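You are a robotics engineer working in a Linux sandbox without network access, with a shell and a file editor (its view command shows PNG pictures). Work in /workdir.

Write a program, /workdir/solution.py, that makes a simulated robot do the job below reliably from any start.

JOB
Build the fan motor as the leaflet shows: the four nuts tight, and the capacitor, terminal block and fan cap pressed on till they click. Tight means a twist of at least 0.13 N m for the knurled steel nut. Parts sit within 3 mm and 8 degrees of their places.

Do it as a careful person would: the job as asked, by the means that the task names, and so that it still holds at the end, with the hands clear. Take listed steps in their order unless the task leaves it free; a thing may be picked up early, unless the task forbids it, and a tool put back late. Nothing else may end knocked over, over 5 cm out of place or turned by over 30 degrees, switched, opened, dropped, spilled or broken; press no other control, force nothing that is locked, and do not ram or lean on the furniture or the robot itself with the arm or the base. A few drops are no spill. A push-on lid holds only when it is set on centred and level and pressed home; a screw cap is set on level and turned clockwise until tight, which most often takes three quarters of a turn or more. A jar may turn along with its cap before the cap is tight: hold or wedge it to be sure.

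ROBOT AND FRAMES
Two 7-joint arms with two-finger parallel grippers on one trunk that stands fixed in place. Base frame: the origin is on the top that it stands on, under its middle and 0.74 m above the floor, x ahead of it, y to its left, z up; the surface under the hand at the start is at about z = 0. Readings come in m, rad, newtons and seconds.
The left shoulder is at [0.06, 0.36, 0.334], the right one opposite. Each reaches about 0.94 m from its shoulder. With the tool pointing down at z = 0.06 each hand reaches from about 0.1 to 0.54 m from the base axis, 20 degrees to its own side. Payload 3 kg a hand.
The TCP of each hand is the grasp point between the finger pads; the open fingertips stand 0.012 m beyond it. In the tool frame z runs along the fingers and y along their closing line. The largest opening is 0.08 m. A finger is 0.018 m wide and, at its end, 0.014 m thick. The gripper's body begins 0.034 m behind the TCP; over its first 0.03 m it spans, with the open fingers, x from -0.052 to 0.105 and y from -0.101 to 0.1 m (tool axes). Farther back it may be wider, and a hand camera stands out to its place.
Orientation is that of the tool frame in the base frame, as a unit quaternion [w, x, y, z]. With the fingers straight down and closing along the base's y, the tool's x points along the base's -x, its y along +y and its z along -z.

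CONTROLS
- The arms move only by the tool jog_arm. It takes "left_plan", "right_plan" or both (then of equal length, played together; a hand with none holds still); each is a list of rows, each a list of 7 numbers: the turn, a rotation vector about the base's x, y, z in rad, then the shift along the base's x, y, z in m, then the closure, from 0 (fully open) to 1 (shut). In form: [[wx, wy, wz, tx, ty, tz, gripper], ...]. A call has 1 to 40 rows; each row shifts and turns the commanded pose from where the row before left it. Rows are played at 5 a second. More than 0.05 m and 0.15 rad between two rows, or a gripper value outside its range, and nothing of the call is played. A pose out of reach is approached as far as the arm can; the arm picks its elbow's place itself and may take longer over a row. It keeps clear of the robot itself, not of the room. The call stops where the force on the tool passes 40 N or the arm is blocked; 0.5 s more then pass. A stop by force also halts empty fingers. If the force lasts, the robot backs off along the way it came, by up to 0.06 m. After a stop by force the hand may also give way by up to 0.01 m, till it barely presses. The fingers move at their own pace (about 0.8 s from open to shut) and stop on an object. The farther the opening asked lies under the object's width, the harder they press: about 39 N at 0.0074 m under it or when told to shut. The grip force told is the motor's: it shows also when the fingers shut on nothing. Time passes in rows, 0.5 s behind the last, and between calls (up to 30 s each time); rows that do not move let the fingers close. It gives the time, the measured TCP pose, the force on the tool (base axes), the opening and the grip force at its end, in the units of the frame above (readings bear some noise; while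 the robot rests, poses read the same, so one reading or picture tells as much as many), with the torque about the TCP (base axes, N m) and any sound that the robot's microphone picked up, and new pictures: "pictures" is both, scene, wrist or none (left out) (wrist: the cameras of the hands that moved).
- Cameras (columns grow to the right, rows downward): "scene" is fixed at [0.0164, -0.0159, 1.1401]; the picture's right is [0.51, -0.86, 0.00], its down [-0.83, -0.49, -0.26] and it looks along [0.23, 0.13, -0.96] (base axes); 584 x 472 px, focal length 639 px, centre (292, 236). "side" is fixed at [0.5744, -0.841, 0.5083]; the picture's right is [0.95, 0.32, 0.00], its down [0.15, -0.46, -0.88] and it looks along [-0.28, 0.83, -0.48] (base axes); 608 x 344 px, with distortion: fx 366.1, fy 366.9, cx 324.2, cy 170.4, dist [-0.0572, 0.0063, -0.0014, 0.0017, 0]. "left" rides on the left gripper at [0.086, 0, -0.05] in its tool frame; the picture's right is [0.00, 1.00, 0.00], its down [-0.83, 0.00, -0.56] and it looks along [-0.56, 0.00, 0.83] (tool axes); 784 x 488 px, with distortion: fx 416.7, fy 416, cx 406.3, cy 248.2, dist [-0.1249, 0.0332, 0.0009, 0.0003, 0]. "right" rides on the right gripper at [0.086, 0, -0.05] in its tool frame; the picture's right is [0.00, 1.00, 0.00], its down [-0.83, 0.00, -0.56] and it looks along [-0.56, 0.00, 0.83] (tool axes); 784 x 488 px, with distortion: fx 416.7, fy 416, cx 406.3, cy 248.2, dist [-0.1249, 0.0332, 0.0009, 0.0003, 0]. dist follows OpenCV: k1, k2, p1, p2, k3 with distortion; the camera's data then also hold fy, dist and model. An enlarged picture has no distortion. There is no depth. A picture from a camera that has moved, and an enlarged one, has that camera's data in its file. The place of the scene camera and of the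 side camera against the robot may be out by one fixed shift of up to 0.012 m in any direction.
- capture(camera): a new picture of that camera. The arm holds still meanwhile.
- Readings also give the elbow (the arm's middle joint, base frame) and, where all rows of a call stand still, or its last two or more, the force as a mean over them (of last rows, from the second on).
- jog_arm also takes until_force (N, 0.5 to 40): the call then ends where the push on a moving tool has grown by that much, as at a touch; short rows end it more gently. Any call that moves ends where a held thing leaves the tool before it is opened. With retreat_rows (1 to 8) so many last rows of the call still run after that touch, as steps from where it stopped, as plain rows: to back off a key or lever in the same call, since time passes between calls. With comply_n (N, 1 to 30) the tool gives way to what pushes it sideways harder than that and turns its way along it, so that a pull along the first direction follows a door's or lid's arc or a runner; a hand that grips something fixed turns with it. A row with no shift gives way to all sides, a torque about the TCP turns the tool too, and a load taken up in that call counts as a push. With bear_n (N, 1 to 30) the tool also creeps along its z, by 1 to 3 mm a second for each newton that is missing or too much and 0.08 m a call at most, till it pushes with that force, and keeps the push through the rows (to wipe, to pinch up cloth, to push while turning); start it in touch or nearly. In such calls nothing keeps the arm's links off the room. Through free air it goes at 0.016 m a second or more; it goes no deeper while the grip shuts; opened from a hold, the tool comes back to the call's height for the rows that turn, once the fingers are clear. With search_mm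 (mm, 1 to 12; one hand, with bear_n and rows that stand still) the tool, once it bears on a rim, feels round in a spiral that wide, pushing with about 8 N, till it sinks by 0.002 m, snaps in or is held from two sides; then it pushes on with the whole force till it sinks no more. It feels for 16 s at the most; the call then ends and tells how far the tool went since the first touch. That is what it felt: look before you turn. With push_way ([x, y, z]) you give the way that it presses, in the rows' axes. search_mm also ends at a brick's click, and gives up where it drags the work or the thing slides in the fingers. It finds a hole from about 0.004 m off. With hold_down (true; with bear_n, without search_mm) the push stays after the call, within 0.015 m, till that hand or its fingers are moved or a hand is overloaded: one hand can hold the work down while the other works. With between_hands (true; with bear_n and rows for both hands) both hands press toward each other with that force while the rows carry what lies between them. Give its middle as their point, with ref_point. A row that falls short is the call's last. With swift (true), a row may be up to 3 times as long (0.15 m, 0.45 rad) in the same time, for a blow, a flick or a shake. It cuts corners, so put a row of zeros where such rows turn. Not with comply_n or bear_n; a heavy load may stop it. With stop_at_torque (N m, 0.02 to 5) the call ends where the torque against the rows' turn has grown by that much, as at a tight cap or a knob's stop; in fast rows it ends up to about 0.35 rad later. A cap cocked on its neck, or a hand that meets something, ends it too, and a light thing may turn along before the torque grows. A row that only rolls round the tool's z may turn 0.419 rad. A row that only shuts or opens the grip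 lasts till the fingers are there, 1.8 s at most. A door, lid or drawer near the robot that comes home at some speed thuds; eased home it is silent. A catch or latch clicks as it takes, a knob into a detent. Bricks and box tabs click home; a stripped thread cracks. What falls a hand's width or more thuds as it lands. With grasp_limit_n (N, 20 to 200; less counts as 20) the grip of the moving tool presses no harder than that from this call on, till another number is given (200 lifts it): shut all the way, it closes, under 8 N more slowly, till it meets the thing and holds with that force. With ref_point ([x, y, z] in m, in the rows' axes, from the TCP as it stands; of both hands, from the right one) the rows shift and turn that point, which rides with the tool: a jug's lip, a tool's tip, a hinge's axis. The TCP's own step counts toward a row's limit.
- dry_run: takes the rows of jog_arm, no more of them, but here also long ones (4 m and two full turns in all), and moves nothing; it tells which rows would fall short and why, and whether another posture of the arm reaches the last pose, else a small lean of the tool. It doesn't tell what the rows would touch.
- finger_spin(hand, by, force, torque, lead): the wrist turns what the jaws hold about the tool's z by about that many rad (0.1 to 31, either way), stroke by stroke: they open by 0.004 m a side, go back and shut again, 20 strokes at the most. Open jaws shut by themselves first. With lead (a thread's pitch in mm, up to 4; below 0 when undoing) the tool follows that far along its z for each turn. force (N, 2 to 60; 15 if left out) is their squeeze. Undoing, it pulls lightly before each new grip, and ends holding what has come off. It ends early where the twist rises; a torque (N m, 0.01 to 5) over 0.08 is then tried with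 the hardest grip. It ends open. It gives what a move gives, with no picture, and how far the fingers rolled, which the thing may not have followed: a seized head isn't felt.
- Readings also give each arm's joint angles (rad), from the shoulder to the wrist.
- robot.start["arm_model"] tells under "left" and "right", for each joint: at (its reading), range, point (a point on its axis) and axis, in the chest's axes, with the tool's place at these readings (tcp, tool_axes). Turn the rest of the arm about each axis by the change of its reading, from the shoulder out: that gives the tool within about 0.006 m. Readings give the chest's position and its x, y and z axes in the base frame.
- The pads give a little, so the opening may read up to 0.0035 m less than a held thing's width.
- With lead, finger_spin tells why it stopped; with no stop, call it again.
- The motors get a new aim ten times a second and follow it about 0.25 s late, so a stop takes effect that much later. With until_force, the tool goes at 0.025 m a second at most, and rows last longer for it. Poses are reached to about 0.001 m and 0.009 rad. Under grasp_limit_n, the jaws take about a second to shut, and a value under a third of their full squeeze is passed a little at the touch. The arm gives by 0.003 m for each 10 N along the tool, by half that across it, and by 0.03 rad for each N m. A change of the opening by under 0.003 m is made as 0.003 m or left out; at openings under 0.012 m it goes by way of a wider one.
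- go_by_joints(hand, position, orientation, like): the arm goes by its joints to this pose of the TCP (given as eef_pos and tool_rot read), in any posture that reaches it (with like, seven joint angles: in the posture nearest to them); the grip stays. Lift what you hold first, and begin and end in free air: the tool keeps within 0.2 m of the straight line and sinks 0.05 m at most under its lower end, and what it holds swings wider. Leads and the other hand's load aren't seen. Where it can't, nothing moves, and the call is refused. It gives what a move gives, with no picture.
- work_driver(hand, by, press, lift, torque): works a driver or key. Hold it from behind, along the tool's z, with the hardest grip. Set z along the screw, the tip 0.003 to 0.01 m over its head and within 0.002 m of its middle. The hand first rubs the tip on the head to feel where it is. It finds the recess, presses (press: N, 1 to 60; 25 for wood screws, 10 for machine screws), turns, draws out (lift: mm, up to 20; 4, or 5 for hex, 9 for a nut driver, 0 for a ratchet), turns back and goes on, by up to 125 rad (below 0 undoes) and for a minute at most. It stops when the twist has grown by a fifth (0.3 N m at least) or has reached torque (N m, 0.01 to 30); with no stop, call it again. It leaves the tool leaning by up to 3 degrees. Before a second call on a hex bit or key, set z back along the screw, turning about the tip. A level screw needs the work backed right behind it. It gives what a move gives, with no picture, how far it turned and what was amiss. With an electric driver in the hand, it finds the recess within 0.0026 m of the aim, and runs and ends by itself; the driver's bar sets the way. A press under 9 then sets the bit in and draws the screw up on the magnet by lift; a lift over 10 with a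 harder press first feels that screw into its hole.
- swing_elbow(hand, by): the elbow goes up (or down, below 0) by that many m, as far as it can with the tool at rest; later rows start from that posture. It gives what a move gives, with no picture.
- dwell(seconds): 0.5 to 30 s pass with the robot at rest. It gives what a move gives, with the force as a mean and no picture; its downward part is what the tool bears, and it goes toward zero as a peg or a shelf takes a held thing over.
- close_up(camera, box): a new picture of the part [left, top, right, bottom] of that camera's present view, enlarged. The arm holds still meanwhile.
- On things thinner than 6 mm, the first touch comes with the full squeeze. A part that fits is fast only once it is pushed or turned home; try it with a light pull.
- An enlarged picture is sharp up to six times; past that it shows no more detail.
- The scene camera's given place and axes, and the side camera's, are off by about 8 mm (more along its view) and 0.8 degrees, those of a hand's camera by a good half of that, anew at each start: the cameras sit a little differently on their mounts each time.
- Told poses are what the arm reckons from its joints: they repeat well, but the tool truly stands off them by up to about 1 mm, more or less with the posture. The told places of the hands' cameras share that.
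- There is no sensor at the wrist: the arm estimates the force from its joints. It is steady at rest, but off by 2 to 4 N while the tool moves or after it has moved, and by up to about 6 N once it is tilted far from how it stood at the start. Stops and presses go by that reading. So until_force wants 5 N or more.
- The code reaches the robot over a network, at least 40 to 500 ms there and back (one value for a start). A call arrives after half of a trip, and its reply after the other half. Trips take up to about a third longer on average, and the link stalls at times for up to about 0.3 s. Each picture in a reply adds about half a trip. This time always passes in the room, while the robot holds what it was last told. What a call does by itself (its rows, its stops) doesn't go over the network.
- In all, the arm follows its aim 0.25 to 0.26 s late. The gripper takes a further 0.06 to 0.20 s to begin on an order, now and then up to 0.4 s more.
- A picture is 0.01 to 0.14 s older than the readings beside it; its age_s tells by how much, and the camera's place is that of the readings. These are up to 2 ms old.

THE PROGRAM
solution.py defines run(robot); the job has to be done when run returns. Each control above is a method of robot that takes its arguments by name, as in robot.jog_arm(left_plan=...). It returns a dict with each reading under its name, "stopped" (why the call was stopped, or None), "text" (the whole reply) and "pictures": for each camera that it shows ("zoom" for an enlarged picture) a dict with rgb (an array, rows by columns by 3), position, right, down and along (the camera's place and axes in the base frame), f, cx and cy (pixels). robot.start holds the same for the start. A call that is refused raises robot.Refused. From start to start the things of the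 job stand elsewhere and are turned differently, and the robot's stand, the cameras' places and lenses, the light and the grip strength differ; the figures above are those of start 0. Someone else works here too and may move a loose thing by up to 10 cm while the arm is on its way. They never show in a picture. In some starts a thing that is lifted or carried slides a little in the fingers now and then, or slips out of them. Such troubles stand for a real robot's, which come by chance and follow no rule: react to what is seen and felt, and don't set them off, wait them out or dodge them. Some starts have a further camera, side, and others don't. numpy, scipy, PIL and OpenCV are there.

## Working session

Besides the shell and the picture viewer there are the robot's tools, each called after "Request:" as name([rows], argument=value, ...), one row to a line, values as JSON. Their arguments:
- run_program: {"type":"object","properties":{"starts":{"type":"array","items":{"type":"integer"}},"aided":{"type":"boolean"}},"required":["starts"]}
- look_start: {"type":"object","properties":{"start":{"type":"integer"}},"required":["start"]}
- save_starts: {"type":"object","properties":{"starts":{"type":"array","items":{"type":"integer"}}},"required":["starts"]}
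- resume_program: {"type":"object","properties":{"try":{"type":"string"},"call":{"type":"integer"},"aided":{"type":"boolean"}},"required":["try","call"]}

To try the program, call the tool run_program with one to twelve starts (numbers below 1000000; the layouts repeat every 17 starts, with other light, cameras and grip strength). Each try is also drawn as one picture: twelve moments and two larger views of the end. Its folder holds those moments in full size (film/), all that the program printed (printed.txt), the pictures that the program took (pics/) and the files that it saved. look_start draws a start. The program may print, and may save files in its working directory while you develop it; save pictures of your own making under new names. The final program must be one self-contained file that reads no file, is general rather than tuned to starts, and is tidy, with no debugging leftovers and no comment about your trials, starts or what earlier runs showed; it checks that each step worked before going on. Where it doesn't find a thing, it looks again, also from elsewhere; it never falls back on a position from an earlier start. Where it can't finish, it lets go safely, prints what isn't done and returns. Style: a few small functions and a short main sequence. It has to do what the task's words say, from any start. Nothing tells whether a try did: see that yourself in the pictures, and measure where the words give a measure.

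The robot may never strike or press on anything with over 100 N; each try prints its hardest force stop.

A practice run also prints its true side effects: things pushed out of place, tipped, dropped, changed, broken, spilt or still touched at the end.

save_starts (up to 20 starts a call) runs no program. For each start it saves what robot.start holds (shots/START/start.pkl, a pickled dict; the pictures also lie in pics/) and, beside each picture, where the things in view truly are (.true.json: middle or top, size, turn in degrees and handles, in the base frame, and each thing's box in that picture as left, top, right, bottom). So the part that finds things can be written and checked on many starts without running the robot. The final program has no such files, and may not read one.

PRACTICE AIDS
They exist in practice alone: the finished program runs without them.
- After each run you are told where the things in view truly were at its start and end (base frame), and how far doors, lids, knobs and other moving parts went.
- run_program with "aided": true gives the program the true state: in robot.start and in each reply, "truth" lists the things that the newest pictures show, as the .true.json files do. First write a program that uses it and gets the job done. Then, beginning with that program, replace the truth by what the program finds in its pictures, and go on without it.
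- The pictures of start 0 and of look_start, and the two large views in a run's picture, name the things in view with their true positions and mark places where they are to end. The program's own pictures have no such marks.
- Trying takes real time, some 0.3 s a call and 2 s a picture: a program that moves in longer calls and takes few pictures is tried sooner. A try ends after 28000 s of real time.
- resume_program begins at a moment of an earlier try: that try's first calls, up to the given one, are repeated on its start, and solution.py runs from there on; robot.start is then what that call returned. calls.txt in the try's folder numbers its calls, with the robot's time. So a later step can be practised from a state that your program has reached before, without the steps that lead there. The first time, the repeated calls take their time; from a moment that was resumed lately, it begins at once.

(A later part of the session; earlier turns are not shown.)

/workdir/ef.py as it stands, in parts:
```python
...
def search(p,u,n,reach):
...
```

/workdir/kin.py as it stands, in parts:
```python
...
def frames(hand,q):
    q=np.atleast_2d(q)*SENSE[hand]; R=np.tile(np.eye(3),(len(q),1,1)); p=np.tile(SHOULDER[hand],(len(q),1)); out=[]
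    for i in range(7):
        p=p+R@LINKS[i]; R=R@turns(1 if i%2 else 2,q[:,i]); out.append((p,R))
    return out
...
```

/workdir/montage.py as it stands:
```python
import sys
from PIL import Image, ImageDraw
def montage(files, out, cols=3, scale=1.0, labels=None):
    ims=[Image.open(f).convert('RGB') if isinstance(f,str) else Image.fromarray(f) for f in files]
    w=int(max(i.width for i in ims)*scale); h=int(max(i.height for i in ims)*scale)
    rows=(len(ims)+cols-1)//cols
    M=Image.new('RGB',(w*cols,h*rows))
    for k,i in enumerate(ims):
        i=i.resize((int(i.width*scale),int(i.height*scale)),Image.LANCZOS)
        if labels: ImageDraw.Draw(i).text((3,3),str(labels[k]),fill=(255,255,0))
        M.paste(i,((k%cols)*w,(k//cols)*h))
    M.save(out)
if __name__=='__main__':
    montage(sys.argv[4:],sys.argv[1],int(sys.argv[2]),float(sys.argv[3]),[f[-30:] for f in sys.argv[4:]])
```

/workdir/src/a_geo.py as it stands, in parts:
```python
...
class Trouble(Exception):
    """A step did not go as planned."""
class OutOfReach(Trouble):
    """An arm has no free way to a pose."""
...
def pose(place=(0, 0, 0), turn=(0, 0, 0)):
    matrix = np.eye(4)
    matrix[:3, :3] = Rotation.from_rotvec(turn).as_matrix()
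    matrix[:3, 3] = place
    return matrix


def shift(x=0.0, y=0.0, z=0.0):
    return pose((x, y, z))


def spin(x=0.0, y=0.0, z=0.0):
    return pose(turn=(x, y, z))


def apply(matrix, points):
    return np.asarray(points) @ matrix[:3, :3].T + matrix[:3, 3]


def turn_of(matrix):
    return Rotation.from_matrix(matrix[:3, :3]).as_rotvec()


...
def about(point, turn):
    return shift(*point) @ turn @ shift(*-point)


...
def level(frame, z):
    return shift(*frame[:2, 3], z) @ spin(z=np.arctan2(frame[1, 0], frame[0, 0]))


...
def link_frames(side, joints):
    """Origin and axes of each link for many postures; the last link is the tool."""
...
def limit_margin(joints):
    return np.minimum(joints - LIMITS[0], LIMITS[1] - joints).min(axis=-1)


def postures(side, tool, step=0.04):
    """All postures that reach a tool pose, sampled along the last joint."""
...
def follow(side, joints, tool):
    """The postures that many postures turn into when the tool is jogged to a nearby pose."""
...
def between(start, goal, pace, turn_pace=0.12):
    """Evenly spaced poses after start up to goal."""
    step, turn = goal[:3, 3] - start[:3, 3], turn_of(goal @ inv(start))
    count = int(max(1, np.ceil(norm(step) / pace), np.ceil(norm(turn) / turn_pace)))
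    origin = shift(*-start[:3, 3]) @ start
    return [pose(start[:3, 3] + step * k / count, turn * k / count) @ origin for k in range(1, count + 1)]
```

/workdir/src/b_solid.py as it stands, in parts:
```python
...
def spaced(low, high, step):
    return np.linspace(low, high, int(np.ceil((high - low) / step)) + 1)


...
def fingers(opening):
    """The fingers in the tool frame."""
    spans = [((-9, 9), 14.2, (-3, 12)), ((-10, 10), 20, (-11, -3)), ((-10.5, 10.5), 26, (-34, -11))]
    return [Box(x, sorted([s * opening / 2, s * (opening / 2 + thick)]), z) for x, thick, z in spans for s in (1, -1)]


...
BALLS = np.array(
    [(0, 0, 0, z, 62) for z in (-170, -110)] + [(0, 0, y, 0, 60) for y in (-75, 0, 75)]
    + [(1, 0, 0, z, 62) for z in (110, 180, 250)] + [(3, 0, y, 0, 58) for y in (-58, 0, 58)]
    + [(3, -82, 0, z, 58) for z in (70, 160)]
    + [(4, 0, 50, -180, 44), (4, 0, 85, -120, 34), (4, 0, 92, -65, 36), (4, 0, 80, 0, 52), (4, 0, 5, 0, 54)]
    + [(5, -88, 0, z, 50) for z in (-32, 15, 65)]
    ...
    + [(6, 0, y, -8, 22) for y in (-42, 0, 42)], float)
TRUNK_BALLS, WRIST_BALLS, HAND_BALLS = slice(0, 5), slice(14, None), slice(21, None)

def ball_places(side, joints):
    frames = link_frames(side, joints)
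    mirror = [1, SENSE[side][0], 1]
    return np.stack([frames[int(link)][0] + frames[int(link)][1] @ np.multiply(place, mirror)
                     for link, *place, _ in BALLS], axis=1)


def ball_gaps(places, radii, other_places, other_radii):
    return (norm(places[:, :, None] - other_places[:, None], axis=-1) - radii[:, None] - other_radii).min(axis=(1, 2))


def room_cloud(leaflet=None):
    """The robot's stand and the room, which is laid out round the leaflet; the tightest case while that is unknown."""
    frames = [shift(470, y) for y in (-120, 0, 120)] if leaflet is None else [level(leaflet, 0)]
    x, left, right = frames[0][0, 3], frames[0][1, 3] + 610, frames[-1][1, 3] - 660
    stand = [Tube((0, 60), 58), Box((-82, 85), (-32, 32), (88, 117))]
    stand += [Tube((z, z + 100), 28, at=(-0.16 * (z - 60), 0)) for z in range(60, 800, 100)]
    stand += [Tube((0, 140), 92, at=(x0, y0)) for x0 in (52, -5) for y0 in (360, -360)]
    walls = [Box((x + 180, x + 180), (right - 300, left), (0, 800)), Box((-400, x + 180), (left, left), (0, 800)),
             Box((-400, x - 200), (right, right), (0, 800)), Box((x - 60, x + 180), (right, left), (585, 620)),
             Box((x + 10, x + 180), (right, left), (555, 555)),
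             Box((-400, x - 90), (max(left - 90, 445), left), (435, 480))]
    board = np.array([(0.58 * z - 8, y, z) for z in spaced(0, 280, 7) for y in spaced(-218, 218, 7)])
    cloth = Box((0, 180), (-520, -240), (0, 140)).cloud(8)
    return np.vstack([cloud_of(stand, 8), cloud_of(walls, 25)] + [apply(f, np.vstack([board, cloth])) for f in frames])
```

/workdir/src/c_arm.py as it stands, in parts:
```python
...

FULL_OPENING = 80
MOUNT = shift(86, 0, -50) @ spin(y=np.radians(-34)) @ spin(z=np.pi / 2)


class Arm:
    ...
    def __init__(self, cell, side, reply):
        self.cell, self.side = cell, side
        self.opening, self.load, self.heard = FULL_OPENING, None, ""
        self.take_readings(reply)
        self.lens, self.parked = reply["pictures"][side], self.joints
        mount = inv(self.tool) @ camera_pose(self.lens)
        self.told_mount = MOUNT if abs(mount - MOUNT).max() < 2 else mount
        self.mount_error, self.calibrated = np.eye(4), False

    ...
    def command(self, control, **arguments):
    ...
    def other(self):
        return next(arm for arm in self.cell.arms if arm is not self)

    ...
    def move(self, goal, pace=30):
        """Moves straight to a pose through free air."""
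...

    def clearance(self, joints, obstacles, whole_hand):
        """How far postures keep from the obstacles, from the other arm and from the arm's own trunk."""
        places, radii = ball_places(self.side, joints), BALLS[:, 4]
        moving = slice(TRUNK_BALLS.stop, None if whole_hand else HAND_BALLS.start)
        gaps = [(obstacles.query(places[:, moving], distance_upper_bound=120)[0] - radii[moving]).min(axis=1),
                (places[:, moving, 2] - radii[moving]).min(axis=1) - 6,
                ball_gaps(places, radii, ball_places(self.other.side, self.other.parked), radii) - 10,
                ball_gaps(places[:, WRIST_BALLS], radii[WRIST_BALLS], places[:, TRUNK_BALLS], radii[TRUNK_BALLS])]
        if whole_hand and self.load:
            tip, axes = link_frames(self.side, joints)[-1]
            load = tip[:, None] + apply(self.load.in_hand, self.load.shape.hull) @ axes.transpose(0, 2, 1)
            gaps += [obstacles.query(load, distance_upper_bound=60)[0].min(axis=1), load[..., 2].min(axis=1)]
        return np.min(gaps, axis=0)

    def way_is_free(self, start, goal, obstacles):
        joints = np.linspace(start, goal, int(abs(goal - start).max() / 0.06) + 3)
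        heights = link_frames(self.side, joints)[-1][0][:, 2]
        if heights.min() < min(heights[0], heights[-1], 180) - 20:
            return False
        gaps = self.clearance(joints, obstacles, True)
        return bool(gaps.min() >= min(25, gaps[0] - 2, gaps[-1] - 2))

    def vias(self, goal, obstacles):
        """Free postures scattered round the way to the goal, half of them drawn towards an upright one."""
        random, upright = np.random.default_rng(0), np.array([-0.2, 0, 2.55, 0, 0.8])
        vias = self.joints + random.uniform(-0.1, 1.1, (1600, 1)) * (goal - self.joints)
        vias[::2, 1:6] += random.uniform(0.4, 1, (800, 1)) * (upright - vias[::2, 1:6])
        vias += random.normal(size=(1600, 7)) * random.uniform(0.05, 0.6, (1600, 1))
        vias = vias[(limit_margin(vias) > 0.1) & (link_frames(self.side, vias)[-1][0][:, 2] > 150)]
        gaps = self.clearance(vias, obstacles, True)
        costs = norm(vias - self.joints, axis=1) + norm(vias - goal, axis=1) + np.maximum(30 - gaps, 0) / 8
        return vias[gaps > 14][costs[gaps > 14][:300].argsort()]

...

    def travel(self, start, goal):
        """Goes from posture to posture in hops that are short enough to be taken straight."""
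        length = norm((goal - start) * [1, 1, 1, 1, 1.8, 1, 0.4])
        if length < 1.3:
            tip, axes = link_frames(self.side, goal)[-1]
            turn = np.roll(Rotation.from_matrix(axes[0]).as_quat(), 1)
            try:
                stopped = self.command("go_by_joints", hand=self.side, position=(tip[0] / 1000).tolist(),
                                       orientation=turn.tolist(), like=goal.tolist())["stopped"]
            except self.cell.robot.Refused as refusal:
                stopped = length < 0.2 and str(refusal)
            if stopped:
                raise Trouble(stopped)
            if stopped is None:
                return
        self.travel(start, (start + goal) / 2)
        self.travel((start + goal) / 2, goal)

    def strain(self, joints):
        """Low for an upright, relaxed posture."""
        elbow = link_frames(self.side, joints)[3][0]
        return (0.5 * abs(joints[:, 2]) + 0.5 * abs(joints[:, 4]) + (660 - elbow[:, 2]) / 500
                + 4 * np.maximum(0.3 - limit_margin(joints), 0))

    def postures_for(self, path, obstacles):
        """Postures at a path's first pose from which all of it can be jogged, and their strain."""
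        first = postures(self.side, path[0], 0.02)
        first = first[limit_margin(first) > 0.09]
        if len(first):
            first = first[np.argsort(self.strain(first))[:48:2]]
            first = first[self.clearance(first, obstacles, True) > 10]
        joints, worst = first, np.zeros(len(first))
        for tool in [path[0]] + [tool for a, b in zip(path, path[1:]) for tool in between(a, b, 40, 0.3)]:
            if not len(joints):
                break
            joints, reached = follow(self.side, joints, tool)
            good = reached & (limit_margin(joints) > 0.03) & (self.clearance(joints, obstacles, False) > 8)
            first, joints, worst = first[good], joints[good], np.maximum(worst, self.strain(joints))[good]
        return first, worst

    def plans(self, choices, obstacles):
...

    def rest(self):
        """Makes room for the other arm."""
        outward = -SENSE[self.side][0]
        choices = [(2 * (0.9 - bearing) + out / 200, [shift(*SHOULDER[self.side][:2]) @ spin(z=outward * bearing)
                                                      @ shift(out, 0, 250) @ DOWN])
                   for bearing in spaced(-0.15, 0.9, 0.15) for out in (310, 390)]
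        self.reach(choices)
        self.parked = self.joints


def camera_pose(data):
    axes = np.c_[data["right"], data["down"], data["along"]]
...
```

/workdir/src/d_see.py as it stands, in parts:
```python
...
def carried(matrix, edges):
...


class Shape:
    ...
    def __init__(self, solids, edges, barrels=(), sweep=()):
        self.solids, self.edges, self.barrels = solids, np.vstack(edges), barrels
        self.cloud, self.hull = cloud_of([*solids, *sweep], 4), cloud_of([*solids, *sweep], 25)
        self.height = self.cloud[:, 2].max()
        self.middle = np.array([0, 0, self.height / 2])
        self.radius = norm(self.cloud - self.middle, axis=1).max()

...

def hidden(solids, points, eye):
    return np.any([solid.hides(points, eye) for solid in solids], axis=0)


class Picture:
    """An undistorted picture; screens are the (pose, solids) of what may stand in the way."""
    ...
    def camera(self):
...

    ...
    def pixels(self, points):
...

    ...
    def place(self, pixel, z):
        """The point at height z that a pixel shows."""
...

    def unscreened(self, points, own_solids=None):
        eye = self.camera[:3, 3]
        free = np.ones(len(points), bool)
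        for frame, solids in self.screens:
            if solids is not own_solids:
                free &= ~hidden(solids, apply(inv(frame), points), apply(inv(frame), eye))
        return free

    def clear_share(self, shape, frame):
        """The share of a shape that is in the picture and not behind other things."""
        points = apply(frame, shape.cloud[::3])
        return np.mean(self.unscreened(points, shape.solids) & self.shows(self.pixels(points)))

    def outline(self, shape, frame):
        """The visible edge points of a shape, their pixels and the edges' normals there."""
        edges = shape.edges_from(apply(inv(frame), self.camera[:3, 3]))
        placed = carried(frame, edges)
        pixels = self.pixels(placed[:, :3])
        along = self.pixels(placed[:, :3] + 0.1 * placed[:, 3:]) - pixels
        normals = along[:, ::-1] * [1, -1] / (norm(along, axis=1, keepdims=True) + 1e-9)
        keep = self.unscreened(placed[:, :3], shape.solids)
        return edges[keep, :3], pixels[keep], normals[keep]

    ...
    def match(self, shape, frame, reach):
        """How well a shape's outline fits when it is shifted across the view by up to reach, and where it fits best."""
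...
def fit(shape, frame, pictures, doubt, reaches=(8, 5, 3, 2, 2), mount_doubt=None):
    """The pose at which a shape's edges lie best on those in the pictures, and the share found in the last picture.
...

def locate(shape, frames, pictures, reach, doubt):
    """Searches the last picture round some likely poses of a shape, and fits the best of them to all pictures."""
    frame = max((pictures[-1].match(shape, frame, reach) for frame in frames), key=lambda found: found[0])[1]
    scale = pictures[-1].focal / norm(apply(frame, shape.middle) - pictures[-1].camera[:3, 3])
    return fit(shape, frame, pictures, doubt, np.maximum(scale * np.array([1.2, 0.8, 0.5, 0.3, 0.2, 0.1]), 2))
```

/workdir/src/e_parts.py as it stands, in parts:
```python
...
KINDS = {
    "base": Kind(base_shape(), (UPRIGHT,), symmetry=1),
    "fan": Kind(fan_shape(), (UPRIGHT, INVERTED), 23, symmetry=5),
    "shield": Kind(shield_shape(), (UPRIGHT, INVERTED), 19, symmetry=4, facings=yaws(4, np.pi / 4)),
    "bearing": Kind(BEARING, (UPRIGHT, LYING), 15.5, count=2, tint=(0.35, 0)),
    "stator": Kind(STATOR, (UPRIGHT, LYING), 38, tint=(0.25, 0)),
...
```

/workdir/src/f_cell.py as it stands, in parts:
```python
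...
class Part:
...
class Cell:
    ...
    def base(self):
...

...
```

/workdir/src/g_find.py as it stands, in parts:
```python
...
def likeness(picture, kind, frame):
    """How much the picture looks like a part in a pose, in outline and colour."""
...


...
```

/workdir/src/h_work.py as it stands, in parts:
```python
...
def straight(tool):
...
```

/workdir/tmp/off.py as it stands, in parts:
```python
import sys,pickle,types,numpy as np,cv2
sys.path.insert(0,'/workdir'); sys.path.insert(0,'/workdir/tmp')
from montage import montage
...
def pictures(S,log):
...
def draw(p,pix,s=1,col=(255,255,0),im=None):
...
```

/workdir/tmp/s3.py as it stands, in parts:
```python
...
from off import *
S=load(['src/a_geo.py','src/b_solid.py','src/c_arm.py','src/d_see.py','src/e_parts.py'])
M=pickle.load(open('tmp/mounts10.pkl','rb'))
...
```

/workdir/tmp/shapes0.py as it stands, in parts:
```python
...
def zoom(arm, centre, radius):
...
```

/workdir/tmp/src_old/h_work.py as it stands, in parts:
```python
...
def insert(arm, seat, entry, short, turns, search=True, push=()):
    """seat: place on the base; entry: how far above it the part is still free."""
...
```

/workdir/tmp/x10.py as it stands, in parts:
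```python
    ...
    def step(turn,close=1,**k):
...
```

```bash
cd /workdir && cp -r src tmp/src_026 && python3 - <<'E'
import re
def sub(f,a,b):
    s=open(f).read(); assert s.count(a)==1,(f,a[:50],s.count(a)); open(f,'w').write(s.replace(a,b))
def swap(f,start,end,b):
    s=open(f).read(); i=s.index(start); j=s.index(end,i+1); open(f,'w').write(s[:i]+b+s[j:])
f='src/b_solid.py'
sub(f,'''def room_cloud(leaflet=None):''','''def column_gaps(places, radii):
    """How far balls keep from the room that the robot keeps free round the columns under its shoulders."""
    x, y, z = np.moveaxis(places, -1, 0)
    beside = np.hypot(x - x.clip(-5, 52), abs(y) - 360) - 92
    return (np.hypot(beside.clip(0), (z - 140).clip(0)) - radii).min(axis=1)


def room_cloud(leaflet=None):''')
sub(f,'''TRUNK_BALLS, WRIST_BALLS, HAND_BALLS = slice(0, 5), slice(14, None), slice(21, None)''',
'''TRUNK_BALLS, ARM_BALLS, MOVING_BALLS, WRIST_BALLS = slice(0, 5), slice(5, 21), slice(5, None), slice(14, None)''')
f='src/c_arm.py'
sub(f,'''        self.opening, self.load, self.heard = FULL_OPENING, None, ""
''','''        self.opening, self.load, self.heard = FULL_OPENING, None, ""
        self.path, self.aimed, self.shunned = None, None, []
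''')
swap(f,'    def clearance(','    def way_is_free','''    def body_gap(self, places):
        """How far the arm's balls keep from the robot itself."""
        radii = BALLS[:, 4]
        return np.min([ball_gaps(places, radii, ball_places(self.other.side, self.other.parked), radii) - 8,
                       ball_gaps(places[:, WRIST_BALLS], radii[WRIST_BALLS], places[:, TRUNK_BALLS], radii[TRUNK_BALLS]),
                       column_gaps(places[:, MOVING_BALLS], radii[MOVING_BALLS])], axis=0)

    def clearance(self, joints, obstacles, whole_hand):
        """How far postures keep from the obstacles, from the table and from the robot itself."""
        places, moving = ball_places(self.side, joints), MOVING_BALLS if whole_hand else ARM_BALLS
        gaps = [(obstacles.query(places[:, moving], distance_upper_bound=120)[0] - BALLS[moving, 4]).min(axis=1),
                (places[:, moving, 2] - BALLS[moving, 4]).min(axis=1) - 6, self.body_gap(places)]
        if whole_hand and self.load:
            tip, axes = link_frames(self.side, joints)[-1]
            load = tip[:, None] + apply(self.load.in_hand, self.load.shape.hull) @ axes.transpose(0, 2, 1)
            gaps += [obstacles.query(load, distance_upper_bound=60)[0].min(axis=1), load[..., 2].min(axis=1)]
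        return np.min(gaps, axis=0)

''')
sub(f,'''random, upright = np.random.default_rng(0), np''','''random, upright = np.random.default_rng(len(self.shunned)), np''')
swap(f,'    def travel(','    def rest(','''    def travel(self, start, goal):
        """Goes from posture to posture in hops that are short enough to be taken straight."""
        length, tool = norm((goal - start) * JOINT_WEIGHTS), np.eye(4)
        (tool[:3, 3],), (tool[:3, :3],) = link_frames(self.side, goal)[-1]
        if length < 1.3:
            try:
                stopped = self.command("go_by_joints", hand=self.side, position=(tool[:3, 3] / 1000).tolist(),
                                       orientation=np.roll(Rotation.from_matrix(tool[:3, :3]).as_quat(), 1).tolist(),
                                       like=goal.tolist())["stopped"]
                if stopped:
                    raise Trouble(stopped)
                return
            except self.cell.robot.Refused:
                if length < 0.2:
                    return self.move(tool)
        self.travel(start, (start + goal) / 2)
        self.travel((start + goal) / 2, goal)

    def strain(self, joints):
        """Low for an upright, relaxed posture that keeps well away from the robot itself."""
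        elbow, gap = link_frames(self.side, joints)[3][0], self.body_gap(ball_places(self.side, joints))
        return (0.5 * abs(joints[:, 2]) + 0.5 * abs(joints[:, 4]) + (660 - elbow[:, 2]) / 500
                + 4 * np.maximum(0.3 - limit_margin(joints), 0) + np.maximum(30 - gap, 0) ** 2 / 60)

    def trace(self, joints, path, obstacles):
        """Of some postures those that can be jogged along a path, as they are at its end, and their greatest strain."""
        worst = np.zeros(len(joints))
        for tool in path[:1] + [tool for a, b in zip(path, path[1:]) for tool in between(a, b, 40, 0.3)]:
            if len(joints):
                joints, reached = follow(self.side, joints, tool)
                good = reached & (limit_margin(joints) > 0.03) & (self.clearance(joints, obstacles, False) > 6)
                joints, worst = joints[good], np.maximum(worst, self.strain(joints))[good]
        return joints, worst

    def postures_at(self, tool, obstacles, step):
        """The free postures that reach a tool pose, the easiest first, and their strain."""
        joints = postures(self.side, tool, step)
        if len(joints):
            joints = joints[(limit_margin(joints) > 0.04) & (self.clearance(joints, obstacles, False) > 6)]
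        strain = self.strain(joints) if len(joints) else np.zeros(0)
        return joints[strain.argsort()], np.sort(strain)

    def plans(self, choices, obstacles):
        """From (cost, path) choices, the (cost, path, first posture) plans that the arm can carry out, best first."""
        found = []
        for cost, path in sorted(choices, key=lambda choice: choice[0]):
            if len(found) >= 4 and cost + 0.3 > min(plan[0] for plan in found):
                break
            joints, strain = self.trace(self.postures_at(path[-1], obstacles, 0.02)[0][:48:2], path[::-1], obstacles)
            if len(joints):
                costs = cost + strain + 0.1 * norm(joints - self.joints, axis=1) + sum(
                    2 * np.exp(-3 * norm((joints - posture) * JOINT_WEIGHTS, axis=1) ** 2) for posture in self.shunned)
                free = (limit_margin(joints) > 0.09) & (self.clearance(joints, obstacles, True) > 10)
                found += [(costs[k], path, joints[k]) for k in costs.argsort() if free[k]][:1]
        return sorted(found, key=lambda plan: plan[0])

    def reach(self, choices):
        """Goes to the first pose of the best path that can be had, and returns that path."""
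        obstacles = cKDTree(self.cell.obstacles())
        for _, path, self.aimed in self.plans(choices, obstacles)[:8]:
            route = self.route(self.aimed, obstacles)
            if route:
                self.path = None
                for start, goal in zip([self.joints, *route], route):
                    self.travel(start, goal)
                self.path = path
                return path
            self.shunned.append(self.aimed)
        raise OutOfReach(f"out of the {self.side} arm's reach")

''')
sub(f,'''FULL_OPENING = 80
''','''FULL_OPENING = 80
JOINT_WEIGHTS = np.array([1, 1, 1, 1, 1.8, 1, 0.4])
''')

f='src/d_see.py'
sub(f,'''def hidden(solids, points, eye):''','''class Assembly:
    """The shape of the base together with the parts that are built onto it."""

    def __init__(self, base, parts):
        self.members = [(inv(base.frame) @ part.frame, part.shape) for part in parts]
        self.solids, self.middle, self.radius = base.shape.solids, base.shape.middle, base.shape.radius

    def edges_from(self, eye):
        edges = np.vstack([carried(frame, shape.edges_from(apply(inv(frame), eye))) for frame, shape in self.members])
        for frame, shape in self.members:
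            edges = edges[~hidden(shape.solids, apply(inv(frame), edges[:, :3]), apply(inv(frame), eye))]
        return edges


def hidden(solids, points, eye):''')
E
```

```text
(no output)
```

```bash
cd /workdir && cat > tmp/ed.py <<'E'
def sub(f,a,b):
    s=open(f).read(); assert s.count(a)==1,(f,a[:50],s.count(a)); open(f,'w').write(s.replace(a,b))
def swap(f,start,end,b):
    s=open(f).read(); i=s.index(start); j=s.index(end,i+1); open(f,'w').write(s[:i]+b+s[j:])
E
python3 - <<'E'
import sys; sys.path.insert(0,'/workdir/tmp')
from ed import *
f='src/d_see.py'
sub(f,'''        self.solids, self.edges, self.barrels = solids, np.vstack(edges), barrels
''','''        self.solids, self.edges, self.barrels, self.own = solids, np.vstack(edges), barrels, [solids]
''')
sub(f,'''        self.solids, self.middle, self.radius = base.shape.solids, base.shape.middle, base.shape.radius
''','''        self.own, self.middle, self.radius = [part.shape.solids for part in parts], base.shape.middle, base.shape.radius
''')
sub(f,'''own_solids=None):''','''own=()):''')
sub(f,'''            if solids is not own_solids:''','''            if solids not in own:''')
sub(f,'''self.unscreened(points, shape.solids)''','''self.unscreened(points, shape.own)''')
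sub(f,'''self.unscreened(placed[:, :3], shape.solids)''','''self.unscreened(placed[:, :3], shape.own)''')
E
cat > tmp/ds.py <<'E'
"""events of logged runs with their pictures"""
import sys,os,re,glob,json; sys.path.insert(0,'/workdir/tmp')
from off import *
def nums(s): return np.array(s.split(),float)
def events(S,d):
    closes=[int(l.split()[0]) for l in open(d+'/calls.txt') if 'close_up' in l]; pics=sorted(glob.glob(d+'/pics/*zoom.png'),key=lambda f:int(os.path.basename(f).split('_')[0])); assert len(closes)==len(pics),(len(closes),len(pics))
    pic=dict(zip(closes,pics)); refused=0; st=None; side=None; gap=80; held=None
    for l in open(d+'/log.txt'):
        m=re.match(r'\[(\d+) ',l)
        if not m: continue
        n=int(m[1])
        if 'REFUSED' in l: refused+=1
        if ' STEP ' in l: st=pickle.load(open(glob.glob(d+f'/state{n:03d}_*.pkl')[0],'rb')); step=l.split('STEP')[1].split()
        m=re.search(r'(PICK|INSTALL|SET) (left|right)',l)
        if m: side=m[2]; k=0; held=None; gap=80
        m=re.search(r'held \w+ gap ([\d.]+)',l)
        if m: gap=float(m[1])
        m=re.search(r'see (\w+) (\w+) fit ([\d.-]+) like ([\d.-]+) clear ([\d.]+) \[([^]]*)\]',l)
        if m and st and side and n-refused in pic:
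            v=nums(m[6]); frame=S.pose(v[:3],v[3:]/1000); e=re.search(r'ERR\[([^]]*)\]t(\S+)',l)
            truth=S.apply(frame,S.KINDS[m[2]].shape.middle)-nums(e[1]) if e else None
            if m[1]=='check_load': held=(m[2],frame)
            if m[1]=='check_base': k+=1
            yield types.SimpleNamespace(run=d[-2:],n=n,who=m[1],name=m[2],fit=float(m[3]),like=float(m[4]),frame=frame,truth=truth,tilt=e and e[2],file=pic[n-refused],st=st,side=side,gap=gap,held=held,k=k,step=step)
def picture(S,e,screens=()):
    data=json.load(open(e.file[:-3]+'json')); data['rgb']=cv2.imread(e.file)[...,::-1]; told,err,_=e.st['arms'][e.side]
    tool=S.camera_pose(data)@S.inv(told); sc=[(tool,S.fingers(e.gap))]+list(screens)
    if e.held: sc.append((e.held[1],S.KINDS[e.held[0]].shape.solids))
    p=S.Picture(data,types.SimpleNamespace(side=e.side,mount_error=err),sc); p.raw=data['rgb']; return p
def src(): return load(['src/'+f for f in sorted(os.listdir('/workdir/src'))])
E
cat > tmp/vb.py <<'E'
from ds import *
import time
S=src()
def loc(shape,frame,pictures,reach,doubt):
    p=pictures[-1]; found=p.match(shape,frame,reach)[1]; mid=S.apply(found,shape.middle)
    found=S.shift(*p.place(p.pixels(mid)[0],S.apply(frame,shape.middle)[2])-mid)@found
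    sc=p.focal/S.norm(mid-p.camera[:3,3]); R=np.maximum(sc*np.array([1.2,.8,.5,.3,.2,.1]),2)
    return max((S.fit(shape,f,pictures,doubt,R) for f in (found,frame)),key=lambda t:t[1])
for d in sys.argv[1:]:
    rows=[]; T=0
    for e in events(S,d):
        if e.who!='check_base' or int(e.step[0])<int(os.environ.get('K',0)): continue
        parts=[S.Part(k,f) for k,f,b in e.st['parts'] if b]; base=[p for p in parts if p.name=='base'][0]
        p=picture(S,e,[(q.frame,q.shape.solids) for q in parts]); A=S.Assembly(base,parts)
        if e.k==1: P=[]; fr=[S.level(base.frame,0)]*2
        P.append(p); out=[S.apply(e.frame,base.shape.middle)-e.truth]; sc=[e.fit]
        for i,shape in enumerate((base.shape,A)):
            t=time.time(); f,s=loc(shape,S.level(fr[i],0),P,6,(1,1,.4,.002,.002,.01)); T+=i*(time.time()-t); fr[i]=f; out.append(S.apply(f,base.shape.middle)-e.truth); sc.append(s)
        if e.k==2 or min(sc)<.5: print(e.run,e.n,e.k,*e.step,np.array(sc),*[o.round(1) for o in out])
    print('time',T)
E
(OMP_NUM_THREADS=1 K=9 python3 tmp/vb.py runs/026_start19 runs/026_start23 runs/026_start24 > /tmp/a.txt 2>&1 & OMP_NUM_THREADS=1 K=9 python3 tmp/vb.py runs/026_start25 runs/026_start28 > /tmp/b.txt 2>&1; wait); cat /tmp/a.txt /tmp/b.txt | cut -c1-130
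```

```text
19 351 2 9 nut [0.8  0.83 0.71] [-0.4  0.2 -0.7] [-0.7  0.4 -0.3] [-0.4  0.2 -0.6]
19 379 2 10 nut [0.81 0.81 0.75] [-1.4 -0.1 -0.2] [-1.4 -0.1 -0.2] [-1.4 -0.1 -0.3]
19 407 2 11 nut [0.74 0.74 0.73] [-0.4  0.3  0.2] [-0.4  0.3  0.2] [-0.7 -0.2 -0.3]
19 435 2 12 nut [0.83 0.83 0.76] [-0.7 -0.6 -0.1] [-0.7 -0.6 -0.1] [-0.7 -0.8 -0.3]
19 483 1 13 block [0.08 0.1  0.14] [ 27.  -13.2   3. ] [ 27.3 -11.    0. ] [ 26.  -17.4   0.1]
19 490 1 13 block [0.55 0.09 0.15] [-1.8 -0.3 -0.6] [ 18.  -19.3   0. ] [ 30.3 -10.2   0.2]
19 493 2 13 block [0.5  0.05 0.07] [-2.  -0.3 -0.9] [ 17.7 -19.4  -0.1] [ 28.3 -15.   -0.1]
19 538 2 14 capacitor [0.51 0.48 0.76] [-1.9 -0.6  0. ] [-1.9 -0.7 -0.1] [-0.4 -0.7 -0. ]
19 561 1 15 fan [0.48 0.51 0.72] [ 1.  -0.5  1.4] [ 1.  -0.4 -0. ] [ 0.  -0.6 -0.9]
19 564 2 15 fan [0.55 0.54 0.5 ] [ 0.3 -0.5 -0.1] [ 0.6 -0.5 -0.1] [-0.1 -0.6 -1.1]
19 588 1 16 cap [0.29 0.52 0.46] [-1.4 -2.3  1.5] [-0.5 -0.6  0.1] [-0.6 -0.8  0. ]
19 591 2 16 cap [0.36 0.49 0.42] [-0.2  0.3 -2.1] [-0.5 -0.6  0.1] [-0.5 -0.7 -0. ]
time 9.028920650482178
23 316 2 9 nut [0.88 0.88 0.82] [-0.5  0.2  0.4] [-0.5  0.2  0.4] [-0.4  0.1  0.4]
23 344 2 10 nut [0.74 0.74 0.73] [-0.3  0.1 -0.5] [-0.3  0.1 -0.4] [-0.2 -0.2 -1.1]
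23 421 2 11 nut [0.57 0.79 0.86] [-1.6 -0.5 -0.5] [-1.3  0.2  0.1] [-1.1  0.5 -0.1]
23 469 2 12 nut [0.86 0.86 0.79] [-0.3  0.4  0.2] [-0.3  0.4  0.2] [-0.4  0.4  0.3]
23 534 2 13 block [0.48 0.46 0.54] [-0.2 -2.6 -1.5] [-0.1 -3.5 -0.3] [-0.2 -0.2 -1.5]
23 611 2 14 capacitor [0.33 0.56 0.57] [ 2.1  0.9 -1.3] [-0.2 -0.1 -0.1] [-0.1 -0.5 -0.9]
23 638 2 15 fan [0.77 0.7  0.55] [-0.5 -0.5 -1. ] [-0.6 -0.5 -0.6] [-0.3 -0.5 -1.1]
23 658 2 16 cap [0.65 0.65 0.45] [-0.6 -0.2 -0.3] [-0.6 -0.2 -0.3] [-0.5 -0.3 -0.7]
time 8.577335596084595
24 287 2 9 nut [0.86 0.85 0.81] [ 0.1  0.7 -0.4] [ 0.1  0.7 -0.4] [ 0.1  0.3 -0.8]
24 327 2 10 nut [0.86 0.86 0.81] [ 0.2  0.1 -0.1] [ 0.2  0.1 -0.1] [ 0.1  0.1 -0.5]
24 412 2 11 nut [0.7  0.68 0.79] [ 0.1  0.  -0.6] [ 0.1  0.4 -0.2] [ 0.1 -0.2 -0.4]
24 458 2 12 nut [0.81 0.81 0.82] [ 0.2  0.4 -0.6] [ 0.2  0.4 -0.6] [-0.   0.2 -0.9]
24 565 1 13 block [0.35 0.33 0.43] [-0.1  1.7  0.8] [-0.1  2.   0.1] [ 0.9 -1.5  0. ]
24 568 2 13 block [0.59 0.42 0.36] [-3.1  0.2 -1.5] [-3.  -2.5 -0. ] [-3.8 -0.4 -0.2]
24 653 1 14 capacitor [0.7  0.7  0.46] [-2.3 -0.5 -0.1] [-2.3 -0.5 -0.1] [ 0.6 -0.3 -0.1]
24 656 2 14 capacitor [0.61 0.57 0.6 ] [-1.6 -0.2  0.6] [-2.2 -0.5 -0.1] [-2.7  1.7 -0.3]
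24 685 2 15 fan [0.81 0.77 0.67] [ 0.2 -0.1  0.1] [ 0.2 -0.1  0.1] [ 0.2 -0.1 -0.4]
time 6.88288140296936
25 294 2 9 nut [0.93 0.93 0.79] [-0.7  1.6 -1.4] [-0.9  1.7 -1.1] [-0.3  1.5 -1.5]
25 319 1 10 nut [0.32 0.26 0.35] [ 2.8 -2.7 -3.8] [ 3.2 -2.1 -0.1] [ 0.9 -2.2 -0. ]
25 322 2 10 nut [0.62 0.35 0.33] [-2.9 -0.3 -1.4] [-1.5  0.7 -0.1] [ 2.6  5.1 -0.3]
25 373 2 11 nut [0.49 0.38 0.57] [ 1.2  1.7 -0.7] [-2.2  1.2 -0. ] [ 0.9  0.9 -0.9]
25 414 2 12 nut [0.65 0.64 0.85] [-2.1  1.2 -0.5] [-2.3  1.2 -0.2] [-0.1  0.4 -0.9]
25 478 2 13 block [0.49 0.49 0.6 ] [-0.8  1.4 -1.1] [-2.3 -1.6 -0. ] [-0.6  1.4 -1.3]
25 527 2 14 capacitor [0.81 0.81 0.88] [-0.2  1.7 -0.3] [-0.2  1.7 -0.3] [-0.5  1.8 -1.1]
25 554 2 15 fan [0.78 0.78 0.67] [-0.9  1.2  0.2] [-0.8  1.2 -0.3] [-0.8  1.  -0.5]
25 621 2 16 cap [0.67 0.68 0.56] [-1.4  1.5 -1. ] [-0.9  1.2 -0.2] [-0.5  1.2 -1.5]
25 631 2 16 cap [0.66 0.75 0.55] [-1.6  1.7 -1.1] [-0.7  1.6 -0.5] [-0.7  1.4 -1.5]
25 641 2 16 cap [0.78 0.73 0.53] [-0.6  1.3 -0.7] [-0.6  1.5 -0.3] [-0.6  1.  -0.9]
25 670 2 16 cap [0.77 0.78 0.56] [-0.9  0.5  0.1] [-0.9  0.5  0.1] [-0.9  0.7 -0.7]
25 680 2 16 cap [0.81 0.82 0.6 ] [-0.9  0.8 -0.1] [-0.9  0.9 -0.1] [-0.9  0.8 -0.5]
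25 690 2 16 cap [0.82 0.82 0.6 ] [-0.9  0.7  0. ] [-0.9  0.7  0. ] [-0.8  0.8 -0.7]
25 717 2 16 cap [0.8  0.8  0.62] [-0.7  0.7  0. ] [-0.6  0.9 -0.2] [-0.7  0.7 -0.6]
time 17.190608739852905
28 344 2 9 nut [0.91 0.93 0.82] [ 0.4 -0.5 -0.3] [ 0.4 -0.5 -0.3] [ 0.5 -0.6 -0.5]
28 370 2 10 nut [0.85 0.85 0.82] [ 0.6 -0.4 -0.2] [ 0.6 -0.4 -0.2] [ 0.4 -0.5 -0.6]
28 395 2 11 nut [0.88 0.88 0.83] [ 0.6 -0.5 -0.2] [ 0.6 -0.5 -0.2] [ 0.4 -0.6 -0.5]
28 440 2 12 nut [0.91 0.89 0.8 ] [ 0.6  0.4 -0.5] [ 0.6  0.3 -0.2] [ 0.6  0.3 -0.5]
28 628 2 13 block [0.73 0.72 0.75] [ 0.3  0.4 -0.7] [ 0.3  0.3 -0.5] [ 0.3  0.3 -0.6]
28 705 2 14 capacitor [0.16 0.64 0.67] [ 3.6  5.8 -4.8] [ 0.4  0.9 -0.1] [ 0.1  0.8 -0.5]
28 728 1 15 fan [0.29 0.35 0.63] [-0.6  1.8  2.9] [-1.3  0.5 -0.1] [-0.2  0.4 -0.4]
28 731 2 15 fan [0.36 0.27 0.56] [-0.2  1.6  0. ] [-0.6 -8.  -0.1] [-0.3  0.4 -0.8]
28 754 2 16 cap [0.61 0.66 0.62] [-0.6  0.1  0. ] [-0.1  0.3 -0.1] [-0.1  0.3 -0.8]
time 8.479358911514282
```

```bash
cd /workdir && cat > tmp/vb.py <<'E'
from ds import *
import time
S=src()
def loc(shape,frames,pictures,reach,doubt):
    p=pictures[-1]; found=sorted((p.match(shape,f,reach) for f in frames),key=lambda t:-t[0])[:3]; st=[frames[0]]
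    for _,f in found:
        mid=S.apply(f,shape.middle); st.append(S.shift(*p.place(p.pixels(mid)[0],S.apply(frames[0],shape.middle)[2])-mid)@f)
    sc=p.focal/S.norm(mid-p.camera[:3,3]); R=np.maximum(sc*np.array([1.2,.8,.5,.3,.2,.1]),2)
    return max((S.fit(shape,f,pictures,doubt,R) for f in st),key=lambda t:t[1])
for d in sys.argv[1:]:
    rows=[]; T=0
    for e in events(S,d):
        if e.who!='check_base' or int(e.step[0])<int(os.environ.get('K',0)): continue
        parts=[S.Part(k,f) for k,f,b in e.st['parts'] if b]; base=[p for p in parts if p.name=='base'][0]
        p=picture(S,e,[(q.frame,q.shape.solids) for q in parts]); A=S.Assembly(base,parts)
        if e.k==1: P=[]; fr=[S.level(base.frame,0)]*2
        P.append(p); out=[S.apply(e.frame,base.shape.middle)-e.truth]; sc=[e.fit]
        t=time.time(); f,s=loc(A,[S.level(fr[0],0)],P,6,(1,1,.4,.002,.002,.01)); s0=s
        if s<.6:
            f,s=max([(f,s),loc(A,[S.about(base.middle,S.spin(z=y))@S.level(fr[0],0) for y in sorted(S.spaced(-.4,.4,.02),key=abs)],P,45,(2,2,.4,.002,.002,.02))],key=lambda t:t[1])
        T+=time.time()-t; fr[0]=f; out.append(S.apply(f,base.shape.middle)-e.truth); sc+=[s0,s]
        if s0<.6 or S.norm(out[1][:2])>1.5:
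            print(e.run,e.n,e.k,*e.step,np.array(sc),*[o.round(1) for o in out],'yaw %.3f'%S.turn_of(f@S.inv(base.frame))[2]); cv2.imwrite(f'/tmp/b{e.run}_{e.n}.png',draw(p,p.outline(A,f)[1])[...,::-1])
    print('time',T)
E
(OMP_NUM_THREADS=1 K=9 python3 tmp/vb.py runs/026_start19 runs/026_start23 runs/026_start24 > /tmp/a.txt 2>&1 & OMP_NUM_THREADS=1 K=9 python3 tmp/vb.py runs/026_start25 runs/026_start28 > /tmp/b.txt 2>&1; wait); cat /tmp/a.txt /tmp/b.txt | cut -c1-130
```

```text
19 483 1 13 block [0.08 0.14 0.61] [ 27.  -13.2   3. ] [-0.3 -2.1 -0.2] yaw -0.283
19 490 1 13 block [0.55 0.15 0.35] [-1.8 -0.3 -0.6] [-2.6 -1.6  0.2] yaw -0.276
19 493 2 13 block [0.5  0.6  0.64] [-2.  -0.3 -0.9] [-0.1 -0.4 -0.9] yaw -0.280
19 535 1 14 capacitor [0.77 0.56 0.84] [-2.  -0.7  0. ] [-0.5 -0.9 -0.2] yaw -0.028
19 564 2 15 fan [0.55 0.5  0.5 ] [ 0.3 -0.5 -0.1] [-0.2 -0.7 -0.9] yaw -0.022
19 588 1 16 cap [0.29 0.46 0.46] [-1.4 -2.3  1.5] [-0.6 -0.8  0. ] yaw -0.007
19 591 2 16 cap [0.36 0.42 0.42] [-0.2  0.3 -2.1] [-0.5 -0.7 -0. ] yaw -0.007
time 25.031181812286377
23 534 2 13 block [0.48 0.54 0.54] [-0.2 -2.6 -1.5] [-0.2 -0.2 -1.5] yaw -0.000
23 611 2 14 capacitor [0.33 0.57 0.58] [ 2.1  0.9 -1.3] [-0.1 -0.5 -0.9] yaw -0.004
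23 638 2 15 fan [0.77 0.55 0.55] [-0.5 -0.5 -1. ] [-0.3 -0.5 -1.1] yaw 0.010
23 655 1 16 cap [0.59 0.52 0.52] [-0.6 -0.4 -0.2] [-0.5 -0.4 -0.9] yaw 0.003
23 658 2 16 cap [0.65 0.45 0.45] [-0.6 -0.2 -0.3] [-0.5 -0.3 -0.7] yaw 0.003
time 21.74833655357361
24 565 1 13 block [0.35 0.43 0.77] [-0.1  1.7  0.8] [-0.2 -0.4 -0.2] yaw -0.061
24 653 1 14 capacitor [0.7  0.46 0.82] [-2.3 -0.5 -0.1] [ 0.2  0.1 -0.5] yaw -0.050
time 10.97402048110962
25 291 1 9 nut [0.82 0.86 0.86] [-0.6  2.2 -0.5] [-0.4  1.7 -1.1] yaw 0.000
25 294 2 9 nut [0.93 0.79 0.79] [-0.7  1.6 -1.4] [-0.3  1.5 -1.5] yaw -0.000
25 319 1 10 nut [0.32 0.35 0.59] [ 2.8 -2.7 -3.8] [0.  2.3 0.2] yaw -0.055
25 322 2 10 nut [0.62 0.62 0.62] [-2.9 -0.3 -1.4] [ 0.4  1.5 -0.5] yaw -0.062
25 370 1 11 nut [0.64 0.56 0.88] [-2.2  0.6 -0.7] [ 0.1  0.8 -1.2] yaw -0.041
25 478 2 13 block [0.49 0.6  0.6 ] [-0.8  1.4 -1.1] [-0.6  1.4 -1.3] yaw -0.025
25 524 1 14 capacitor [0.75 0.86 0.86] [-0.5  1.6 -0.3] [-0.6  1.8 -1.2] yaw -0.004
25 527 2 14 capacitor [0.81 0.88 0.88] [-0.2  1.7 -0.3] [-0.5  1.8 -1.1] yaw -0.003
25 618 1 16 cap [0.7  0.61 0.61] [-0.8  1.3  0. ] [-0.6  1.5 -1.2] yaw -0.003
25 621 2 16 cap [0.67 0.56 0.56] [-1.4  1.5 -1. ] [-0.5  1.2 -1.5] yaw -0.004
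25 628 1 16 cap [0.68 0.56 0.56] [-0.9  1.4 -0.1] [-0.6  1.4 -1.4] yaw -0.004
25 631 2 16 cap [0.66 0.55 0.55] [-1.6  1.7 -1.1] [-0.7  1.4 -1.5] yaw -0.004
25 638 1 16 cap [0.7 0.5 0.5] [-0.6  1.6  0. ] [-0.5  1.4 -0.6] yaw -0.001
25 641 2 16 cap [0.78 0.53 0.53] [-0.6  1.3 -0.7] [-0.6  1.  -0.9] yaw -0.001
25 667 1 16 cap [0.71 0.55 0.55] [-1.   0.7 -0.7] [-0.9  0.6 -0.6] yaw -0.004
25 670 2 16 cap [0.77 0.56 0.57] [-0.9  0.5  0.1] [-0.9  0.6 -0.4] yaw -0.001
25 677 1 16 cap [0.81 0.58 0.58] [-1.   0.9  0.1] [-1.   0.9 -0.4] yaw -0.003
25 680 2 16 cap [0.81 0.6  0.61] [-0.9  0.8 -0.1] [-0.8  0.8 -0.4] yaw -0.004
25 687 1 16 cap [0.82 0.58 0.58] [-0.8  0.7  0.1] [-0.7  0.7 -0.5] yaw -0.005
25 690 2 16 cap [0.82 0.6  0.6 ] [-0.9  0.7  0. ] [-0.8  0.8 -0.6] yaw -0.005
25 714 1 16 cap [0.7  0.59 0.6 ] [-0.9  0.2 -0.1] [-0.6  0.6 -0.4] yaw -0.006
time 55.557586908340454
28 731 2 15 fan [0.36 0.56 0.56] [-0.2  1.6  0. ] [-0.3  0.4 -0.8] yaw 0.001
time 11.519869804382324
```

```bash
cd /workdir && python3 - <<'E'
import sys; sys.path.insert(0,'/workdir/tmp')
from ed import *
f='src/d_see.py'
s=open(f).read(); i=s.index('def locate(')
open(f,'w').write(s[:i]+'''def locate(shape, frames, pictures, reach, doubt):
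    """Searches the last picture round likely poses of a shape, and fits the first and the best finds to all pictures."""
    picture, starts, expected = pictures[-1], frames[:1], apply(frames[0], shape.middle)
    for _, frame in sorted((picture.match(shape, frame, reach) for frame in frames), key=lambda find: -find[0])[:3]:
        middle = apply(frame, shape.middle)
        at_height = picture.place(picture.pixels(middle)[0], expected[2])
        starts.append(shift(*at_height - middle) @ frame if doubt[2] < 1 else frame)
    scale = picture.focal / norm(expected - picture.camera[:3, 3])
    reaches = np.maximum(scale * np.array([1.2, 0.8, 0.5, 0.3, 0.2, 0.1]), 2)
    return max((fit(shape, start, pictures, doubt, reaches) for start in starts), key=lambda trial: trial[1])

''')
E
tail -c 200 src/d_see.py | cat -A | tail -3; head -c 100 src/e_parts.py | cat -A | head -3
cat > tmp/vr.py <<'E'
from ds import *
import time
S=src()
def groups(part):
    turned=[S.spin(z=y) for y in (0,.1,-.1,.2,-.2)]; tipped=[S.spin(*t*np.array([np.cos(a),np.sin(a)])) for t in (.2,.45) for a in np.arange(8)*np.pi/4]
    over=S.about(part.shape.middle,S.spin(x=np.pi))
    G=[[S.about(part.middle,t)@part.frame for t in g] for g in (turned,tipped)]
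    return G+[[f@over for f in g] for g in G]
for d in sys.argv[1:]:
    T=0; seen=set()
    for e in events(S,d):
        if e.who!='recognise': continue
        parts=[S.Part(k,f) for k,f,b in e.st['parts']]; mid=S.apply(e.frame,S.KINDS[e.name].shape.middle)
        part=min((p for p in parts if p.name==e.name),key=lambda p:S.norm(p.middle-mid)); first=S.norm(part.middle-mid)<12
        if not first: part.frame=S.shift(1,1,1)@e.frame
        p=picture(S,e,[(q.frame,q.shape.solids) for q in parts if S.norm(q.middle-mid)<140]); t=time.time(); out=[]
        for g in groups(part):
            f,s=S.locate(part.shape,g,[p],12,(3,3,3,.06,.06,.08)); out.append('%.2f %.2f t%3.0f|'%(s,S.likeness(p,part.kind,f),np.degrees(np.arccos(f[2,2]))))
        T+=time.time()-t
        print(e.run,e.n,e.name[:5].ljust(5),'1' if first else '-',str(e.tilt).ljust(4),*out)
    print('time',T)
E
(OMP_NUM_THREADS=1 python3 tmp/vr.py runs/026_start{19,23,24,27} > /tmp/a.txt 2>&1 & OMP_NUM_THREADS=1 python3 tmp/vr.py runs/026_start{25,28,17,22} > /tmp/b.txt 2>&1; wait); grep time /tmp/a.txt /tmp/b.txt | cut -c1-30 | tr '\n' ' '; cat /tmp/a.txt /tmp/b.txt > /tmp/c.txt; python3 - <<'E'
import re
for l in open('/tmp/c.txt'):
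    v=[float(a)+float(b) for a,b in re.findall(r'([\d.-]+) ([\d.-]+) t',l)]
    if len(v)!=4: continue
    name=l.split()[2]; n=2 if name in('beari','sleev') else 4
    if max(v[1:n])>v[0]+.04 or v[0]<1.2 or name=='cap': print(l[:110].rstrip())
E
```

```text
    reaches = np.maximum(scale * np.array([1.2, 0.8, 0.5, 0.3, 0.2, 0.1]), 2)$
    return max((fit(shape, start, pictures, doubt, reaches) for start in starts), key=lambda trial: trial[1])$
$
$
# ---------------------------------------------------------------- the parts$
$
/tmp/a.txt:time 6.409139394760 /tmp/a.txt:time 8.640953063964 /tmp/a.txt:time 8.665891647338 /tmp/a.txt:time 0.789889812469 /tmp/b.txt:time 9.367527961730 /tmp/b.txt:time 9.280684947967 /tmp/b.txt:time 3.963776826858 /tmp/b.txt:time 5.088835477828 19 574 cap   1 0    0.85 0.83 t  0| 0.56 0.68 t 12| 0.67 0.67 t179| 0.55 0.64 t155|
23 645 cap   1 0    0.91 0.86 t  1| 0.63 0.72 t 11| 0.78 0.76 t179| 0.47 0.66 t174|
24 355 nut   - 0    0.04 0.05 t 26| 0.10 0.14 t 35| 0.05 0.06 t154| 0.08 0.09 t146|
24 694 cap   1 0    0.96 0.89 t  0| 0.75 0.83 t  5| 0.40 0.66 t179| 0.59 0.67 t170|
25 344 nut   1 0    0.01 0.01 t  2| 0.01 0.01 t 24| 0.01 0.01 t178| 0.01 0.01 t156|
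25 564 cap   1 2    0.92 0.82 t  0| 0.49 0.64 t 11| 0.80 0.71 t179| 0.58 0.60 t170|
25 579 cap   - 2    0.35 0.63 t  1| 0.48 0.59 t 12| 0.49 0.75 t175| 0.45 0.71 t169|
25 586 cap   - 2    0.52 0.59 t 24| 0.55 0.58 t 37| 0.64 0.69 t155| 0.59 0.65 t165|
25 593 cap   - 2    0.47 0.71 t  1| 0.40 0.67 t 10| 0.54 0.82 t179| 0.43 0.67 t171|
25 599 cap   - 2    0.73 0.66 t  1| 0.53 0.61 t 26| 0.81 0.89 t179| 0.71 0.84 t173|
25 608 cap   - 2    0.73 0.66 t  1| 0.46 0.64 t  9| 0.96 0.91 t180| 0.77 0.86 t174|
25 657 cap   - 2    0.72 0.65 t  1| 0.46 0.58 t 26| 0.90 0.89 t179| 0.63 0.81 t173|
25 704 cap   - 2    0.70 0.61 t  1| 0.46 0.57 t 26| 0.87 0.86 t179| 0.52 0.73 t171|
28 92 stato 1 12   0.56 0.55 t 13| 0.43 0.48 t 24| 0.64 0.48 t166| 0.40 0.42 t166|
28 456 block 1 None 0.75 0.53 t 92| 0.87 0.60 t100| 0.62 0.44 t 87| 0.82 0.69 t 82|
28 682 capac - 0    0.59 0.82 t 12| 0.84 0.80 t  0| 0.62 0.80 t169| 0.76 0.85 t155|
28 691 capac - 0    0.58 0.86 t 10| 0.85 0.82 t  0| 0.71 0.78 t171| 0.69 0.87 t158|
28 740 cap   1 0    0.87 0.83 t  0| 0.56 0.67 t 12| 0.80 0.73 t179| 0.54 0.65 t155|
```

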